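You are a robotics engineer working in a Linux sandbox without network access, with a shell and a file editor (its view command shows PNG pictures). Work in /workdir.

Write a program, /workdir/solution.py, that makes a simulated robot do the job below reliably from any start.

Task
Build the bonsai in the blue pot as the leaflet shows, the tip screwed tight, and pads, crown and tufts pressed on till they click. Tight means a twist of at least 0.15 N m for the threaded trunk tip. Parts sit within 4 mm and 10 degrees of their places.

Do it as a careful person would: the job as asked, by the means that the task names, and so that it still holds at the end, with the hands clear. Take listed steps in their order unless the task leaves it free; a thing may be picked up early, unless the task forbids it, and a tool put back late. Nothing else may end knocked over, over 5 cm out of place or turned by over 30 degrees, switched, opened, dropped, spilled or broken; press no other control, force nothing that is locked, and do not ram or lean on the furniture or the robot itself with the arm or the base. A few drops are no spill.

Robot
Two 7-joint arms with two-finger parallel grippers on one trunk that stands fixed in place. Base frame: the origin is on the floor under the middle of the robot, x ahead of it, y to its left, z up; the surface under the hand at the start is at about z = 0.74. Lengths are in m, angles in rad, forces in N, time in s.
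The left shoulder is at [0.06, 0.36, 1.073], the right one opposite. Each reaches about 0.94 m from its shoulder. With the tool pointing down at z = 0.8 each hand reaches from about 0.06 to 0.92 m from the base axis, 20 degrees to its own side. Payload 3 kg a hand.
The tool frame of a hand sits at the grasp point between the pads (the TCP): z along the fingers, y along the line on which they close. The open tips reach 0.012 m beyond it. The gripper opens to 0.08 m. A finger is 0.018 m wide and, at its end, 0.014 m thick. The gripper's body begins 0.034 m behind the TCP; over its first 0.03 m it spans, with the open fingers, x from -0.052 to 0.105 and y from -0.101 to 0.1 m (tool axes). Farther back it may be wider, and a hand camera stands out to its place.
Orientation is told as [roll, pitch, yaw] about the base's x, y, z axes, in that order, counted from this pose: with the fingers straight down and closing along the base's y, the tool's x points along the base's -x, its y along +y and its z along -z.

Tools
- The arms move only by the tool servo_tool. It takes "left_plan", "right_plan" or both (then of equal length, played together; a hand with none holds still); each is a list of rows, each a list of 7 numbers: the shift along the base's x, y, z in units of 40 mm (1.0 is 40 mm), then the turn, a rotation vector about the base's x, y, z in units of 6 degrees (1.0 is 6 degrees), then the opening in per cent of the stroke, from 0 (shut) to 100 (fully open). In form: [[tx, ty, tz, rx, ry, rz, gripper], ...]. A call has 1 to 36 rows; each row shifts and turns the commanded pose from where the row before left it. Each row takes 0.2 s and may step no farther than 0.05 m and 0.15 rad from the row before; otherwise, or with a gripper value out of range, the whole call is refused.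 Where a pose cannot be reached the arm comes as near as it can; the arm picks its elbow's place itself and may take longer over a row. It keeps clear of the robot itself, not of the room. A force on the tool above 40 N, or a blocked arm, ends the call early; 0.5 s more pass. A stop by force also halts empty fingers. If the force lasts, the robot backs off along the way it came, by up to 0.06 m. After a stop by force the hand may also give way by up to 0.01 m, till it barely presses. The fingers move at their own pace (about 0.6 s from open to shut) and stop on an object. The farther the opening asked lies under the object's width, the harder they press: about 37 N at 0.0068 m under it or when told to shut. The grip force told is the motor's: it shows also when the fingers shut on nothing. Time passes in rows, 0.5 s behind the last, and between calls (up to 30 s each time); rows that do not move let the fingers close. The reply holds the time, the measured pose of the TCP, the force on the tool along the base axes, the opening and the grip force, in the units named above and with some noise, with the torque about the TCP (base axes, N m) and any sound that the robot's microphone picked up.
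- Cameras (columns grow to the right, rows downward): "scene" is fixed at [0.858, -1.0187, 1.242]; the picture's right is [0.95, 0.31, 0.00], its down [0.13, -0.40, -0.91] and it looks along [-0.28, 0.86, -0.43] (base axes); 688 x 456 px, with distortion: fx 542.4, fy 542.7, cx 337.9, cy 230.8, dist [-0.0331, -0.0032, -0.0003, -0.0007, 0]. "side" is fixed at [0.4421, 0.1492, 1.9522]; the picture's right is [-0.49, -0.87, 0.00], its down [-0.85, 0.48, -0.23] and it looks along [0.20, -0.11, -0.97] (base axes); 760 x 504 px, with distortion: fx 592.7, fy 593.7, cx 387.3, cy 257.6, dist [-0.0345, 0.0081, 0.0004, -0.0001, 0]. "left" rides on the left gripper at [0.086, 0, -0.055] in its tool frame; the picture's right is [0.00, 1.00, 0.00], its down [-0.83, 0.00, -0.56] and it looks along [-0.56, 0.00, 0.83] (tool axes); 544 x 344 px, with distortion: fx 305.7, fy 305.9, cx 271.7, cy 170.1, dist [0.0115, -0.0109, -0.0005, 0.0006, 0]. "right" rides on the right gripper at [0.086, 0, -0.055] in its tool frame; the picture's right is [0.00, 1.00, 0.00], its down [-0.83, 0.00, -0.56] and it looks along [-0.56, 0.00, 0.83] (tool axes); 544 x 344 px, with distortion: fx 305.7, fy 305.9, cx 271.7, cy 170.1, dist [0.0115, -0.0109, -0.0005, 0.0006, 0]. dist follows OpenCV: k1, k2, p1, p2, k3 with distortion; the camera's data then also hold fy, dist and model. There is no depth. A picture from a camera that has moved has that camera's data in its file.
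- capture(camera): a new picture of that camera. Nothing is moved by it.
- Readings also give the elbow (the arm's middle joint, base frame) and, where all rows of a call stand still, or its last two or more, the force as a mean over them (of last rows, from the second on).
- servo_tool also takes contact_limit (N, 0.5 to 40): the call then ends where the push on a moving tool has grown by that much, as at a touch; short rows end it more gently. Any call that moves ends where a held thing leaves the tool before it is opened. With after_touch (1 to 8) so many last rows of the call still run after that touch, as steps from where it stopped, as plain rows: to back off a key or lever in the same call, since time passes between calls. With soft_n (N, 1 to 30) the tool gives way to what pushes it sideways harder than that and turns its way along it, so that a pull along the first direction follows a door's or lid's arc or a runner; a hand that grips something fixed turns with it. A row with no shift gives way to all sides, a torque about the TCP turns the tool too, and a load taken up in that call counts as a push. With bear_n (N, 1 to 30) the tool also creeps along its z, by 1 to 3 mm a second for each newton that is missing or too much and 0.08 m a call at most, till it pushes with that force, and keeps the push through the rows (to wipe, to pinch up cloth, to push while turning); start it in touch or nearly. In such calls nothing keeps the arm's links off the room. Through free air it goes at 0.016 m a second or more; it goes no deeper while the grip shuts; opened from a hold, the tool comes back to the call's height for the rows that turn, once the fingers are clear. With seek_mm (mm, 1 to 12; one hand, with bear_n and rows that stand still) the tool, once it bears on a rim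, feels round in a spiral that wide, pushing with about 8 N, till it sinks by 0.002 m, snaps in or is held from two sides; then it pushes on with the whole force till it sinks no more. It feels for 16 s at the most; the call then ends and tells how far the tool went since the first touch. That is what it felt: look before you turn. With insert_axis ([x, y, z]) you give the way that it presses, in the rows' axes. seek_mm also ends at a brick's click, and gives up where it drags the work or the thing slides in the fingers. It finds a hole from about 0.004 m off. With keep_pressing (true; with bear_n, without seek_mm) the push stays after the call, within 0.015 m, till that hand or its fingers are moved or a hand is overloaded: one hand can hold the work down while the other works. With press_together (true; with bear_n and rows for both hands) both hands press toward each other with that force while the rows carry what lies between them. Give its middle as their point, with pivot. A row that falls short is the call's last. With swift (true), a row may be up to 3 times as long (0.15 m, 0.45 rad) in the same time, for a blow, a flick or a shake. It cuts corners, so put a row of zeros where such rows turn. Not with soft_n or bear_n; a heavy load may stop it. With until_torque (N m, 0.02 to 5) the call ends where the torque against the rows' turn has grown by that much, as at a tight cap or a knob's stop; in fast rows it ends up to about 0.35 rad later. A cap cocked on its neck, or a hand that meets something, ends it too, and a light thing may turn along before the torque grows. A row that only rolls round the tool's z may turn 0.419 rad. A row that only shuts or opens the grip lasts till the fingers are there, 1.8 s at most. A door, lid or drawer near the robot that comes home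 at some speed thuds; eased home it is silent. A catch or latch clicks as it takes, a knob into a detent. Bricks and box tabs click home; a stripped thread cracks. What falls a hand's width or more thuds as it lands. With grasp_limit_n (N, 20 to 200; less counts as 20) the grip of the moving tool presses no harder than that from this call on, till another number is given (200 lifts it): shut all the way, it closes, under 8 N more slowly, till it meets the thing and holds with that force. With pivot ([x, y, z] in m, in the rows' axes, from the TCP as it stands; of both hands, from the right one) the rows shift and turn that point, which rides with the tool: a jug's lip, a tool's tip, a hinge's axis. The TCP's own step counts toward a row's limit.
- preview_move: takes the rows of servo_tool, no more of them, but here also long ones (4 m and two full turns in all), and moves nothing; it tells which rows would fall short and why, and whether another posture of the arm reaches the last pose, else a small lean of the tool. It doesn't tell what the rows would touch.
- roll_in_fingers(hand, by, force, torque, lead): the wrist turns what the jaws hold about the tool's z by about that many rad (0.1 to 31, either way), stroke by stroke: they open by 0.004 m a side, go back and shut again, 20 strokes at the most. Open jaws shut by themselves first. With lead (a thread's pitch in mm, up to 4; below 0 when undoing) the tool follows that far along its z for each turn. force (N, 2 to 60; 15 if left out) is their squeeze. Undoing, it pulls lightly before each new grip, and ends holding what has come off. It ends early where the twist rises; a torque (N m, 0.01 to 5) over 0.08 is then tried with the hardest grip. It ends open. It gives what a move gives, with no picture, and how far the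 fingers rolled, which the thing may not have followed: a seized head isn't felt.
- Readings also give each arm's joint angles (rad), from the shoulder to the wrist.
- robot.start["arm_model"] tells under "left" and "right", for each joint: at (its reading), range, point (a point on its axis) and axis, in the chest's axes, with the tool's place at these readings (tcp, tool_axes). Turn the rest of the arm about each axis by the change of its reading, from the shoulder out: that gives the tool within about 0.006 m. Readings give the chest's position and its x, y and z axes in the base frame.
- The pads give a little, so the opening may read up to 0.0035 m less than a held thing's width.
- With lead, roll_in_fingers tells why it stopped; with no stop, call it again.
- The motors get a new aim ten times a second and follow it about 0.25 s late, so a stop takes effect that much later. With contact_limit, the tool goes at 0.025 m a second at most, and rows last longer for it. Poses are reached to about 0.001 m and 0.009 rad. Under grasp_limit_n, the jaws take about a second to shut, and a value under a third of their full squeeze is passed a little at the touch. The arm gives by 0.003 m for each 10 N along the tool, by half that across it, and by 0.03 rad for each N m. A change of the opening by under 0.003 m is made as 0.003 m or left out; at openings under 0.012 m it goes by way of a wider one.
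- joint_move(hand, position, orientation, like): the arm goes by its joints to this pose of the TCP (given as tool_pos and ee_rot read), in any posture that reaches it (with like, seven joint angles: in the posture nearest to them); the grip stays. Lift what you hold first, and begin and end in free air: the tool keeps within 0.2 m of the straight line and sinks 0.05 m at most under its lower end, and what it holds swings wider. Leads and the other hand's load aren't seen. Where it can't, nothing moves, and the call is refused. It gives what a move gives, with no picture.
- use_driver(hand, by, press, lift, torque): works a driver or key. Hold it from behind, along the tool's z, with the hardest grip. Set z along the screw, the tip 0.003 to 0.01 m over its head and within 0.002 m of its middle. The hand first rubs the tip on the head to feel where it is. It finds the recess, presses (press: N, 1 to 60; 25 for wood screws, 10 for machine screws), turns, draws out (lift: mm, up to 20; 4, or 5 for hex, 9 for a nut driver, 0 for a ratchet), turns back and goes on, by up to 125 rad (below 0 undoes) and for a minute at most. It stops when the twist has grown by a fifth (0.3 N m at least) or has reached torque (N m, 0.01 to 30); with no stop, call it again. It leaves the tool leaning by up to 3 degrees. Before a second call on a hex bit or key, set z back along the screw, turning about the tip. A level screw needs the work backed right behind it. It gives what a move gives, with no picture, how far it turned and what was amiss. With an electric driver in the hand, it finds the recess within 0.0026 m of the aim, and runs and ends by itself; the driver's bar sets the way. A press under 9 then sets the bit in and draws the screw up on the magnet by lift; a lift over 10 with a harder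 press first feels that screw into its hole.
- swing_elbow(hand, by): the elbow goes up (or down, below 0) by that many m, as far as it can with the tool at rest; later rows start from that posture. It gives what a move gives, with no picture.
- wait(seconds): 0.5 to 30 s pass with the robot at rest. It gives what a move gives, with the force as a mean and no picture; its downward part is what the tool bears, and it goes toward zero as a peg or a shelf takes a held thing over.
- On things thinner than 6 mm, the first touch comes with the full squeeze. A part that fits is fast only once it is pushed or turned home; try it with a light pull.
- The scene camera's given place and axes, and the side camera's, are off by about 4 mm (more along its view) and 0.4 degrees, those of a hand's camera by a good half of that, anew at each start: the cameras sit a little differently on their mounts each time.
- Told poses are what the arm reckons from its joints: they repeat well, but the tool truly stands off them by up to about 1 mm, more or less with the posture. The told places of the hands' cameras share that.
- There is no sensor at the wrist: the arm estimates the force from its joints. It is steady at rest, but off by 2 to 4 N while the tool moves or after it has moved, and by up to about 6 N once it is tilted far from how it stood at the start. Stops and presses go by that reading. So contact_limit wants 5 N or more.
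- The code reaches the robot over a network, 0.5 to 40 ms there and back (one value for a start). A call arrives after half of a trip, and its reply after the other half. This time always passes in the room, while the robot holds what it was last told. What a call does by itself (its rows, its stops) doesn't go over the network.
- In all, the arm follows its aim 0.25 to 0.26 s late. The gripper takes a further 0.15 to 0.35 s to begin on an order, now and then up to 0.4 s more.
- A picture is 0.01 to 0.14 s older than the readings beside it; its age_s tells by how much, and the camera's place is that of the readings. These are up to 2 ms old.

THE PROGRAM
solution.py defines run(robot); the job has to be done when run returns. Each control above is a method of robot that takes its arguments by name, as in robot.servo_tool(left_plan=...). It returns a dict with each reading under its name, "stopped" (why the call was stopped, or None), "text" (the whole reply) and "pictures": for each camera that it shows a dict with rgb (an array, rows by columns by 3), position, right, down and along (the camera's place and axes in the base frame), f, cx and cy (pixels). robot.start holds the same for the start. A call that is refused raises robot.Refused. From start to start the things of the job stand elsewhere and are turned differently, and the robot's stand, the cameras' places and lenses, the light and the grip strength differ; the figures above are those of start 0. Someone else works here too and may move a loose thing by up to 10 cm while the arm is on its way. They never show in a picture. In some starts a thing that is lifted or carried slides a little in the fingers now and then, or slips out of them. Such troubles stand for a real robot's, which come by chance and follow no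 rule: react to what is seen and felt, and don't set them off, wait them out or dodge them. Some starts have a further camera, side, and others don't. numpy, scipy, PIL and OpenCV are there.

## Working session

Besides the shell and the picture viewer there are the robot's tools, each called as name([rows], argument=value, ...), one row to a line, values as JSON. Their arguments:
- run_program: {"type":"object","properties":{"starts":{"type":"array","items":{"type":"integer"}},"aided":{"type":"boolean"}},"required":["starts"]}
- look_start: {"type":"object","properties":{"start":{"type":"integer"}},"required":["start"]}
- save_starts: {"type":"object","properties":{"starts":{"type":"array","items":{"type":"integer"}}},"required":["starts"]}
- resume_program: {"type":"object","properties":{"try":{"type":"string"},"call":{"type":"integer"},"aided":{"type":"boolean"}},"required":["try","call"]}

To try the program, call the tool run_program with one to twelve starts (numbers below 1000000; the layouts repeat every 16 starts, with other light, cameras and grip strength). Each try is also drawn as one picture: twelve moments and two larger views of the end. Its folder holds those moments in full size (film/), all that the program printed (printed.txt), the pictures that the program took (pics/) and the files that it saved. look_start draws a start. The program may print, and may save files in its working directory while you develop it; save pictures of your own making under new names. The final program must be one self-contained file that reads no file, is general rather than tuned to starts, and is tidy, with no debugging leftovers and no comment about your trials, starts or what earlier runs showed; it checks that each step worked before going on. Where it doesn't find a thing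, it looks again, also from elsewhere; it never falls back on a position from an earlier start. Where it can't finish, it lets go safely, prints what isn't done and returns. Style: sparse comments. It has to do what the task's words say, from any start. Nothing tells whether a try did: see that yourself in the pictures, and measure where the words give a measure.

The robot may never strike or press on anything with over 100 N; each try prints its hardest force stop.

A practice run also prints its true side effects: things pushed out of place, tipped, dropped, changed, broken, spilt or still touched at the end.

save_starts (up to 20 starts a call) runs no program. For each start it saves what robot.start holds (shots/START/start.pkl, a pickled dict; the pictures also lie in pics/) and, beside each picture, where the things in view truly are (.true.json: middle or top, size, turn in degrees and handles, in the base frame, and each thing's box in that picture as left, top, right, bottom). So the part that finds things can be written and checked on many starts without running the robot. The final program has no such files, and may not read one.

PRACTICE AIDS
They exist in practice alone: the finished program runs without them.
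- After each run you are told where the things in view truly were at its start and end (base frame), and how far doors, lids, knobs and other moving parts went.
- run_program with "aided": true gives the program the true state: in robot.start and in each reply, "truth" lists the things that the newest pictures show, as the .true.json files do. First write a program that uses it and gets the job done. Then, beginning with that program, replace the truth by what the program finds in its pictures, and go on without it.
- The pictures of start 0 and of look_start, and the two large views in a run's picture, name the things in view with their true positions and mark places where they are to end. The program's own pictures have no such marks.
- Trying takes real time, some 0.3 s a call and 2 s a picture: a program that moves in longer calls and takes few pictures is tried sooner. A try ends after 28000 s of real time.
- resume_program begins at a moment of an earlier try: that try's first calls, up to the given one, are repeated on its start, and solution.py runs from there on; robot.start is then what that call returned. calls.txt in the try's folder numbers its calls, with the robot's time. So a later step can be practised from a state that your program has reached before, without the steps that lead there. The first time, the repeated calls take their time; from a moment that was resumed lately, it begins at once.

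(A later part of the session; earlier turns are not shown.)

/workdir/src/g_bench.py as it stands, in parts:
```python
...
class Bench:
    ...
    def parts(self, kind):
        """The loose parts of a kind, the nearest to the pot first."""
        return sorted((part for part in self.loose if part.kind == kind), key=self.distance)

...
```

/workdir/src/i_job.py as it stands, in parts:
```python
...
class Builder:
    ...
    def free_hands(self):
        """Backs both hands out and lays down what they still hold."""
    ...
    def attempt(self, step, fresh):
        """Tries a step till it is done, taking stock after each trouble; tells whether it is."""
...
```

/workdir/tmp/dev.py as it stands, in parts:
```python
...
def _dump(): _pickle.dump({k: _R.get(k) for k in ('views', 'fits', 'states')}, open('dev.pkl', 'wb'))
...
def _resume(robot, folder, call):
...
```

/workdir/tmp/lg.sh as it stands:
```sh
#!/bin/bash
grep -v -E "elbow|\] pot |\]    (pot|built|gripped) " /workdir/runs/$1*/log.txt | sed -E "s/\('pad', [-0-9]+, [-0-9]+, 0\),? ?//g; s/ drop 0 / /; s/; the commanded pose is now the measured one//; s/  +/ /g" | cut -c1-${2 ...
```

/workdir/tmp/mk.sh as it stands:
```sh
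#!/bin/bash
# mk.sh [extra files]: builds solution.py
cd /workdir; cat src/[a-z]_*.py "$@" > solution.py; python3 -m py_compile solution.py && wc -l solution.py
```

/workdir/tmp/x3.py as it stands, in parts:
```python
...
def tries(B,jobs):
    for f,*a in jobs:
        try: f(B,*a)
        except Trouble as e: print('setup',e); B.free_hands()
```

```bash
cd /workdir; grep -n "== 13" runs/047_start1*/log.txt | cut -c1-100; cat runs/047_start1{15,16,20,23,24}/printed.txt; c=$(grep "== 13" runs/047_start120/log.txt | sed -E 's/.*\|c([0-9]+)\].*/\1/'); echo $c; cat > tmp/x2.py <<EOF
def run(robot):
    B=_resume(robot,'047_start120',$c); b=B.bench; P=lambda k,i=0: b.parts(k)[i]
    try:
        tries(B,[(perch,P('pad'),(-8,68,130),.012),(perch,P('crown'),(87,21,121),.012)])
        n=len(b.built)
        for s in B.steps[n:]:
            if not B.attempt(s,s is not B.steps[n]): break
        B.free_hands()
    finally: _dump()
EOF
bash tmp/mk.sh tmp/dev.py tmp/x3.py tmp/x2.py
```

```text
runs/047_start114/log.txt:210:[868|102|c451] == 13 pad on the yellow section
runs/047_start115/log.txt:210:[914|104|c448] == 13 pad on the yellow section
runs/047_start116/log.txt:223:[1112|161|c548] == 13 pad on the yellow section
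runs/047_start117/log.txt:216:[924|125|c467] == 13 pad on the yellow section
runs/047_start118/log.txt:204:[825|98|c422] == 13 pad on the yellow section
runs/047_start118/log.txt:215:[903|113|c466] == 13 pad on the yellow section
runs/047_start119/log.txt:215:[955|141|c479] == 13 pad on the yellow section
runs/047_start119/log.txt:226:[1027|152|c525] == 13 pad on the yellow section
runs/047_start120/log.txt:209:[898|107|c449] == 13 pad on the yellow section
runs/047_start121/log.txt:209:[901|120|c440] == 13 pad on the yellow section
runs/047_start122/log.txt:248:[1132|185|c566] == 13 pad on the yellow section
runs/047_start123/log.txt:197:[878|147|c410] == 13 pad on the yellow section
runs/047_start124/log.txt:206:[844|105|c410] == 13 pad on the yellow section
runs/047_start125/log.txt:205:[866|121|c434] == 13 pad on the yellow section
The bonsai is built.
The bonsai is built.
The bonsai is built.
The bonsai is built.
The bonsai is built.
449
2598 solution.py
```

resume_program(try="047_start120", call=449)

```text
start 120: the program ran to its end; ended at 3097 s after 1177 calls; force stops 3, the hardest at 46 N; side effects: none; picture: runs/054_start120/film.png
truly, at the start (base frame, m): glazed pot middle [0.591, -0.021, 0.839], turned -82.0 degrees; large rock middle [0.406, -0.022, 0.76], turned -90.0 degrees; medium rock middle [0.35, 0.11, 0.755], turned -67.0 degrees; small rock middle [0.775, -0.316, 0.753], turned 42.0 degrees; thickest trunk section middle [0.383, 0.336, 0.761], turned 146.0 degrees; thick trunk section middle [0.403, 0.527, 0.755], turned 119.0 degrees; medium trunk section middle [0.491, 0.195, 0.767], turned 62.0 degrees; thin trunk section middle [0.549, 0.401, 0.768], turned 116.0 degrees; thinnest trunk section middle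 [0.712, -0.021, 0.759], turned 96.0 degrees; blossom tuft middle [0.443, 0.098, 0.75], turned -75.0 degrees; blossom tuft middle [0.381, -0.11, 0.75], turned 72.0 degrees; foliage pad middle [0.47, -0.278, 0.75], turned -78.0 degrees; foliage pad middle [0.489, -0.453, 0.75], turned 149.0 degrees; foliage pad middle [0.407, -0.359, 0.75], turned 90.0 degrees; foliage pad middle [0.489, -0.204, 0.75], turned -93.0 degrees; foliage pad middle [0.448, -0.117, 0.75], turned -150.0 degrees
truly, at the end (base frame, m): glazed pot middle [0.593, -0.03, 0.839], turned -79.0 degrees; large rock middle [0.572, -0.099, 0.797], turned -13.0 degrees; medium rock middle [0.635, -0.098, 0.792], turned -144.0 degrees; small rock middle [0.543, 0.033, 0.79], turned 83.0 degrees; thickest trunk section middle [0.602, 0.025, 0.817], turned -79.0 degrees; thick trunk section middle [0.623, -0.061, 0.843], turned -76.0 degrees; medium trunk section middle [0.636, -0.011, 0.869], turned -78.0 degrees; thin trunk section middle [0.604, 0.003, 0.895], turned -78.0 degrees; thinnest trunk section middle [0.609, -0.039, 0.921], turned -80.0 degrees; blossom tuft middle [0.558, -0.062, 0.796], turned -112.0 degrees; blossom tuft middle [0.547, -0.003, 0.796], turned 16.0 degrees; foliage pad middle [0.611, -0.126, 0.862], turned 123.0 degrees; foliage pad middle [0.587, 0.034, 0.914], turned -161.0 degrees; foliage pad middle [0.669, 0.025, 0.888], turned 80.0 degrees; foliage pad middle [0.664, -0.095, 0.867], turned -34.0 degrees; foliage pad middle [0.622, 0.073, 0.836], turned 133.0 degrees
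pad on the yellow section: the right arm met something
pad on the yellow section: the right arm met something
pad on the yellow section: the pad on the yellow section did not go home
crown on the tip: no crown was found
crown on the tip: no crown was found
crown on the tip: no crown was found
crown on the tip: no crown was found
crown on the tip: no crown was found
crown on the tip: no crown was found
crown on the tip: no crown was found
crown on the tip: no crown was found
crown on the tip: no crown was found
crown on the tip: no crown was found
```

```bash
cd /workdir/tmp; bash lg.sh 054 220 | grep -v -E ">> (shift_pot \[0. 0. 0|make_room)|\] (part|held) " | cut -c1-210 | head -90
```

```text
[898|2|c449] plan pad left cost 1.25 lean -0 w 52 at [0. 0. 5.] from [ 487.5 -202.5 753.8] z[0.0, 0.0, -1.0] h90.0 to [656.9 -5.2 895.8] z[0.0, 0.0, -1.0] h-160.0
[926|2|c465] took pad w 0.049 grip 26.7
[939|5|c469] perched pad [656.9 -5.2 881.8] z[0.0, 0.0, 1.0] h20.0
[939|5|c469] plan crown right cost 0.06 lean -0 w 58 at [0. 0. 2.5] from [ 577.5 -430. 753.3] z[0.0, 0.0, -1.0] h180.0 to [ 623. -105.6 886.3] z[0.0, 0.0, -1.0] h130.0
[960|5|c482] took crown w 0.0551 grip 26.7
[969|7|c486] perched crown [ 623. -105.6 872.8] z[0.0, 0.0, 1.0] h-50.0
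[1060|21|c536] perched pad [17, 18, 19, 20, 21, 22, 23, 24] [657.4 -4.9 866.6] z[0.03, -0.01, 1.0] h0.3 1.00 n276
[1060|24|c536] perched crown [17, 18, 19, 20, 21, 22, 23, 24] [553.5 -17.8 796.9] z[-0.01, -0.01, -1.0] h-179.6 0.44 n275
[1060|24|c536] loose 6 [('pad', 657, -5, 2)]
[1060|25|c536] >> move_aside ('pad', array([657.4, -4.9]))
[1060|35|c536] plan pad right cost 1.17 lean 15 w 52 at [0. 0. 7.5] from [659.7 -4.5 882.8] z[-0.28, -0.05, -0.96] h13.7 to [ 581.9 -260. 756. ] z[-0.26, 0.0, -0.97] h-0.0
[1106|35|c552] took pad w 0.049 grip 27.3
[1227|48|c615] travel right [0.2 0.2 0.5]mm [-0. -0.1 -0.1]deg ik [-0.03, 0.28, 0.15, 2.37, -2.42, 0.15, -0.64] real [0.71, 0.38, -0.41, 2.71, 0.13, -0.5, -2.9]
[1236|49|c621] inspect pad [ 580.4 -260. 739.8] z[0.0, 0.0, 1.0] h0.0 True True 49
[1236|52|c621] perched crown [39, 40, 41, 42, 43, 44, 45, 46] [553.4 -17.9 796.7] z[-0.01, -0.01, -1.0] h-179.9 0.45 n276
[1236|52|c621] loose 6 []
[1236|54|c621] == 13 pad on the yellow section
[1236|54|c621] plan pad right cost 0.46 lean -0 w 52 at [0. 0. 5.] from [ 752.5 -172.5 753.8] z[0.0, 0.0, -1.0] h-0.0 to [ 597.9 -118. 865.3] z[0.0, 0.0, -1.0] h110.0
[1260|54|c633] took pad w 0.0486 grip 27.0
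[1276|56|c643] right stopped: stopped in row 1 (right hand): the force on the tool passed its limit at 40 N (the readings are from after the stop); the commanded pose is now the me | heard None F [0.7, 0.1, 3.7
!!! pad on the yellow section: the right arm met something
[1409|70|c711] inspect pad [ 746.7 -215.3 739.8] z[0.0, 0.0, 1.0] h0.0 True True 76
[1409|72|c711] perched crown [66, 67, 68, 69, 70, 71, 72, 73] [553.3 -18.4 795.5] z[-0.01, -0.01, -1.0] h179.4 0.46 n273
[1409|72|c711] loose 6 []
[1409|76|c711] == 13 pad on the yellow section
[1409|76|c711] plan pad right cost 0.40 lean -0 w 52 at [0. 0. 5.] from [ 580. -260. 753.8] z[0.0, 0.0, -1.0] h-150.0 to [ 597.8 -117.8 865.3] z[0.0, 0.0, -1.0] h110.0
[1431|76|c725] took pad w 0.0486 grip 27.1
[1440|78|c732] right stopped: stopped in row 1 (right hand): the force on the tool passed its limit at 46 N (the readings are from after the stop); the commanded pose is now the me | heard None F [0.9, 1.6, 6.4
!!! pad on the yellow section: the right arm met something
[1572|91|c800] inspect pad [ 566. -321. 739.8] z[0.0, 0.0, 1.0] h0.0 True True 103
[1572|94|c800] perched crown [93, 94, 95, 96, 97, 98, 99, 100] [553.6 -17.8 796.4] z[-0.01, -0.01, -1.0] h-179.0 0.45 n274
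[1572|94|c800] loose 6 []
[1572|98|c800] == 13 pad on the yellow section
[1572|98|c800] plan pad right cost 0.38 lean -0 w 52 at [0. 0. 5.] from [ 745. -215. 753.8] z[0.0, 0.0, -1.0] h180.0 to [ 598.5 -117.7 865.3] z[0.0, 0.0, -1.0] h-130.0
[1592|98|c809] took pad w 0.0486 grip 27.3
[1602|99|c819] lowered to 22.8 (asked -2) off [ 0.8 -0.1 22.8]mm [-0.2 -0.2 0.2]deg F [-2.0, -1.9, 5.6] w 0.0486
[1602|99|c820] right stopped: stopped in row 3 (right hand): it sank and bears again, or is held from two sides | heard None F [-0.2, 0.2, 0.9] w 0.0486 z 0.8338 [(' first touch', [-0.0107, -0.0139, -0.0545])]
[1611|99|c820] pressed 19 seek 6 off [ -8.2 -12.3 -31.7]mm [ 7.2 -5.7 0.4]deg F [-0.2, 0.2, 0.9] w 0.0486
[1621|100|c829] lowered to 22.0 (asked -2) off [-0.5 -1. 22. ]mm [-0.2 0.3 -0.2]deg F [-2.7, -1.3, 3.3] w 0.0486
[1621|100|c830] right stopped: stopped in row 3 (right hand): it sank and bears again, or is held from two sides | heard None F [0.3, 1.7, 2.1] w 0.0486 z 0.8803 [(' first touch', [-0.0014, -0.002, -0.0052])]
[1624|100|c830] pressed 19 seek 6 off [-2. -3. 14.5]mm [ 0.1 -0.5 0.4]deg F [0.3, 1.7, 2.1] w 0.0486
[1624|100|c831] right stopped: stopped in row 3 (right hand): it sank and bears again, or is held from two sides | heard None F [-0.7, 2.4, 0.3] w 0.0486 z 0.8197 [(' first touch', [-0.0078, -0.0094, -0.0606])]
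[1632|100|c831] pressed 24 seek 6 off [-10.3 -9.9 -45.9]mm [9.1 1.8 1.6]deg F [-0.7, 2.4, 0.3] w 0.0486
[1640|100|c838] lowered to 22.3 (asked -2) off [-0.3 0.3 22.3]mm [-0.1 0. -0.2]deg F [-0.5, -1.6, 0.9] w 0.0486
[1657|100|c839] pressed 19 seek 6 off [ 6.1 1.7 21. ]mm [ 0.7 0.1 -0.2]deg F [-2.4, 5.7, 9.6] w 0.0486
[1674|100|c840] pressed 24 seek 6 off [ 0.4 1.6 17.5]mm [ 0.4 -0.2 -0.5]deg F [-2.0, -0.1, 9.0] w 0.0486
[1674|100|c841] right stopped: stopped in row 3 (right hand): the force on the tool passed its limit at 40 N (the readings are from after the stop); the commanded pose is now the me | heard None F [1.7, -0.3, 3
[1681|100|c841] pressed 29 seek 6 off [-2.4 6.3 1. ]mm [ 3. 0.4 -1.7]deg F [1.7, -0.3, 3.6] w 0.049
!!! pad on the yellow section: the pad on the yellow section did not go home
[1811|114|c911] inspect pad [ 655. -274.7 761.5] z[-0.0, -0.04, -1.0] h177.7 False True 134
[1811|117|c911] perched crown [124, 125, 126, 127, 128, 129, 130, 131] [556.3 -27.3 795.9] z[-0.0, -0.01, -1.0] h-179.0 0.45 n274
[1811|117|c911] loose 6 [('pad', 655, -275, 177), ]
[1811|118|c911] >> move_aside ('pad', array([ 655. , -274.7]))
[1811|119|c911] plan pad right cost 1.87 lean -168 w 52 at [0. 0. 2.5] from [ 654.9 -275.5 754.9] z[0.02, 0.16, -0.99] h-95.9 to [ 654.9 -275.5 754.9] z[0.02, 0.16, -0.99] h-95.9
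[1837|120|c925] took pad w 0.049 grip 27.1
[1837|120|c925] hand_over right giver [449.8 6.5 938.6] z[0.02, 0.99, 0.1] h146.6 taker [449.8 13.9 938.3] z[0.02, -0.99, 0.1] h180.0
[1871|122|c941] handed w 0.049 F [[0.8, 2.0, -0.6], [-0.9, 0.5, -1.9]]
[1995|134|c1008] inspect pad [550.1 548.8 739.8] z[0.0, 0.0, 1.0] h0.0 True True 160
[1995|137|c1008] perched crown [150, 151, 152, 153, 154, 155, 156, 157] [556.1 -26.4 795.8] z[-0.0, -0.01, -1.0] h-179.1 0.39 n277
[1995|137|c1008] loose 6 []
[1995|139|c1008] == 13 pad on the yellow section
[1995|139|c1008] plan pad right cost 0.51 lean -0 w 52 at [0. 0. 5.] from [ 470. -277.5 753.8] z[0.0, 0.0, -1.0] h-80.0 to [ 613. -124.4 865.3] z[0.0, 0.0, -1.0] h120.0
[2022|140|c1021] took pad w 0.049 grip 27.0
[2036|142|c1029] lowered to 4.2 (asked -2) off [ 0.7 -1. 4.2]mm [-0.2 0. -0.4]deg F [1.2, -2.8, 1.0] w 0.049
[2036|142|c1030] right stopped: stopped in row 3 (right hand): it sank and bears again, or is held from two sides | heard snap F [0.9, -1.3, 3.2] w 0.049 z 0.8619 [(' first touch', [-0.0049, 0.0017, -0.0067])]
[2048|142|c1030] pressed 19 seek 6 off [-4.5 0.6 -4.3]mm [-0.6 -0.4 -0.4]deg F [0.9, -1.3, 3.2] w 0.049
[2051|142|c1032] == 14 pad on the yellow section
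[2051|142|c1032] plan pad right cost 0.27 lean -0 w 52 at [0. 0. 5.] from [ 565. -320. 753.8] z[0.0, 0.0, -1.0] h180.0 to [662.8 -91.7 865.3] z[0.0, 0.0, -1.0] h180.0
[2064|142|c1043] took pad w 0.0486 grip 26.8
[2075|143|c1051] lowered to 6.9 (asked -2) off [ 1.3 -0.6 6.9]mm [ 0.2 -0.2 -0. ]deg F [1.3, -1.2, 1.5] w 0.0486
[2075|143|c1052] right stopped: stopped in row 3 (right hand): it sank and bears again, or is held from two sides | heard None F [-0.5, -0.8, 2.2] w 0.0486 z 0.8675 [(' first touch', [0.0009, -0.0001, -0.0054])
[2078|143|c1052] pressed 19 seek 6 off [ 2.2 -0.6 1.5]mm [ 0.6 -0.1 0.2]deg F [-0.5, -0.8, 2.2] w 0.0486
[2080|143|c1053] pressed 24 seek 0 off [ 3.8 -0.3 -1.5]mm [ 0.9 -0.5 0.2]deg F [-4.1, -1.5, 19.4] w 0.049
[2082|143|c1054] pressed 29 seek 0 off [ 4.1 -0.1 -1.9]mm [ 0.9 -0.6 0.2]deg F [-8.5, -4.1, 28.5] w 0.049
[2086|143|c1057] == 15 pad on the blue section
[2086|143|c1057] plan pad right cost 0.27 lean -0 w 52 at [0. 0. 5.] from [ 677.5 -342.5 753.8] z[0.0, 0.0, -1.0] h180.0 to [684.8 -29.7 891.3] z[0.0, 0.0, -1.0] h-30.0
[2101|144|c1069] took pad w 0.0483 grip 27.2
[2116|144|c1078] lowered to 0.9 (asked -2) off [0.2 0.2 0.9]mm [-0.1 0. -0.2]deg F [-2.1, -1.0, 4.7] w 0.0483
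[2116|144|c1079] right stopped: None | heard snap F [-4.9, -3.1, 18.2] w 0.0483 z 0.8916 []
[2118|144|c1079] pressed 19 seek 0 off [ 0.9 -0.1 -0.7]mm [-0.1 -0. -0.2]deg F [-4.9, -3.1, 18.2] w 0.0483
[2122|144|c1081] == 16 pad on the blue section
[2122|146|c1081] plan pad right cost 0.90 lean -0 w 52 at [0. 0. 5.] from [ 405. -357.5 753.8] z[0.0, 0.0, -1.0] h-90.0 to [669.1 24.7 891.3] z[0.0, 0.0, -1.0] h-100.0
[2138|146|c1093] took pad w 0.049 grip 27.3
[2150|147|c1100] lowered to 0.6 (asked -2) off [-0.2 -0.3 0.6]mm [-0.1 0.1 0. ]deg F [-1.1, -0.6, 4.3] w 0.049
[2150|147|c1101] right stopped: None | heard snap F [-3.8, -4.5, 19.1] w 0.049 z 0.89 []
[2152|147|c1101] pressed 19 seek 0 off [ 1. 0.1 -1.1]mm [ 0.1 -0.2 0. ]deg F [-3.8, -4.5, 19.1] w 0.049
[2156|147|c1103] == 17 pad on the white section
[2156|148|c1103] plan pad right cost 0.37 lean -0 w 52 at [0. 0. 5.] from [ 487.5 -452.5 753.8] z[0.0, 0.0, -1.0] h-100.0 to [587.7 34.4 917.3] z[-0.0, 0.0, -1.0] h-50.0
[2172|148|c1113] took pad w 0.049 grip 26.3
[2185|149|c1121] lowered to 1.2 (asked -2) off [ 0.3 -0.2 1.2]mm [0.1 0.2 0.4]deg F [0.3, -1.1, 7.3] w 0.049
```

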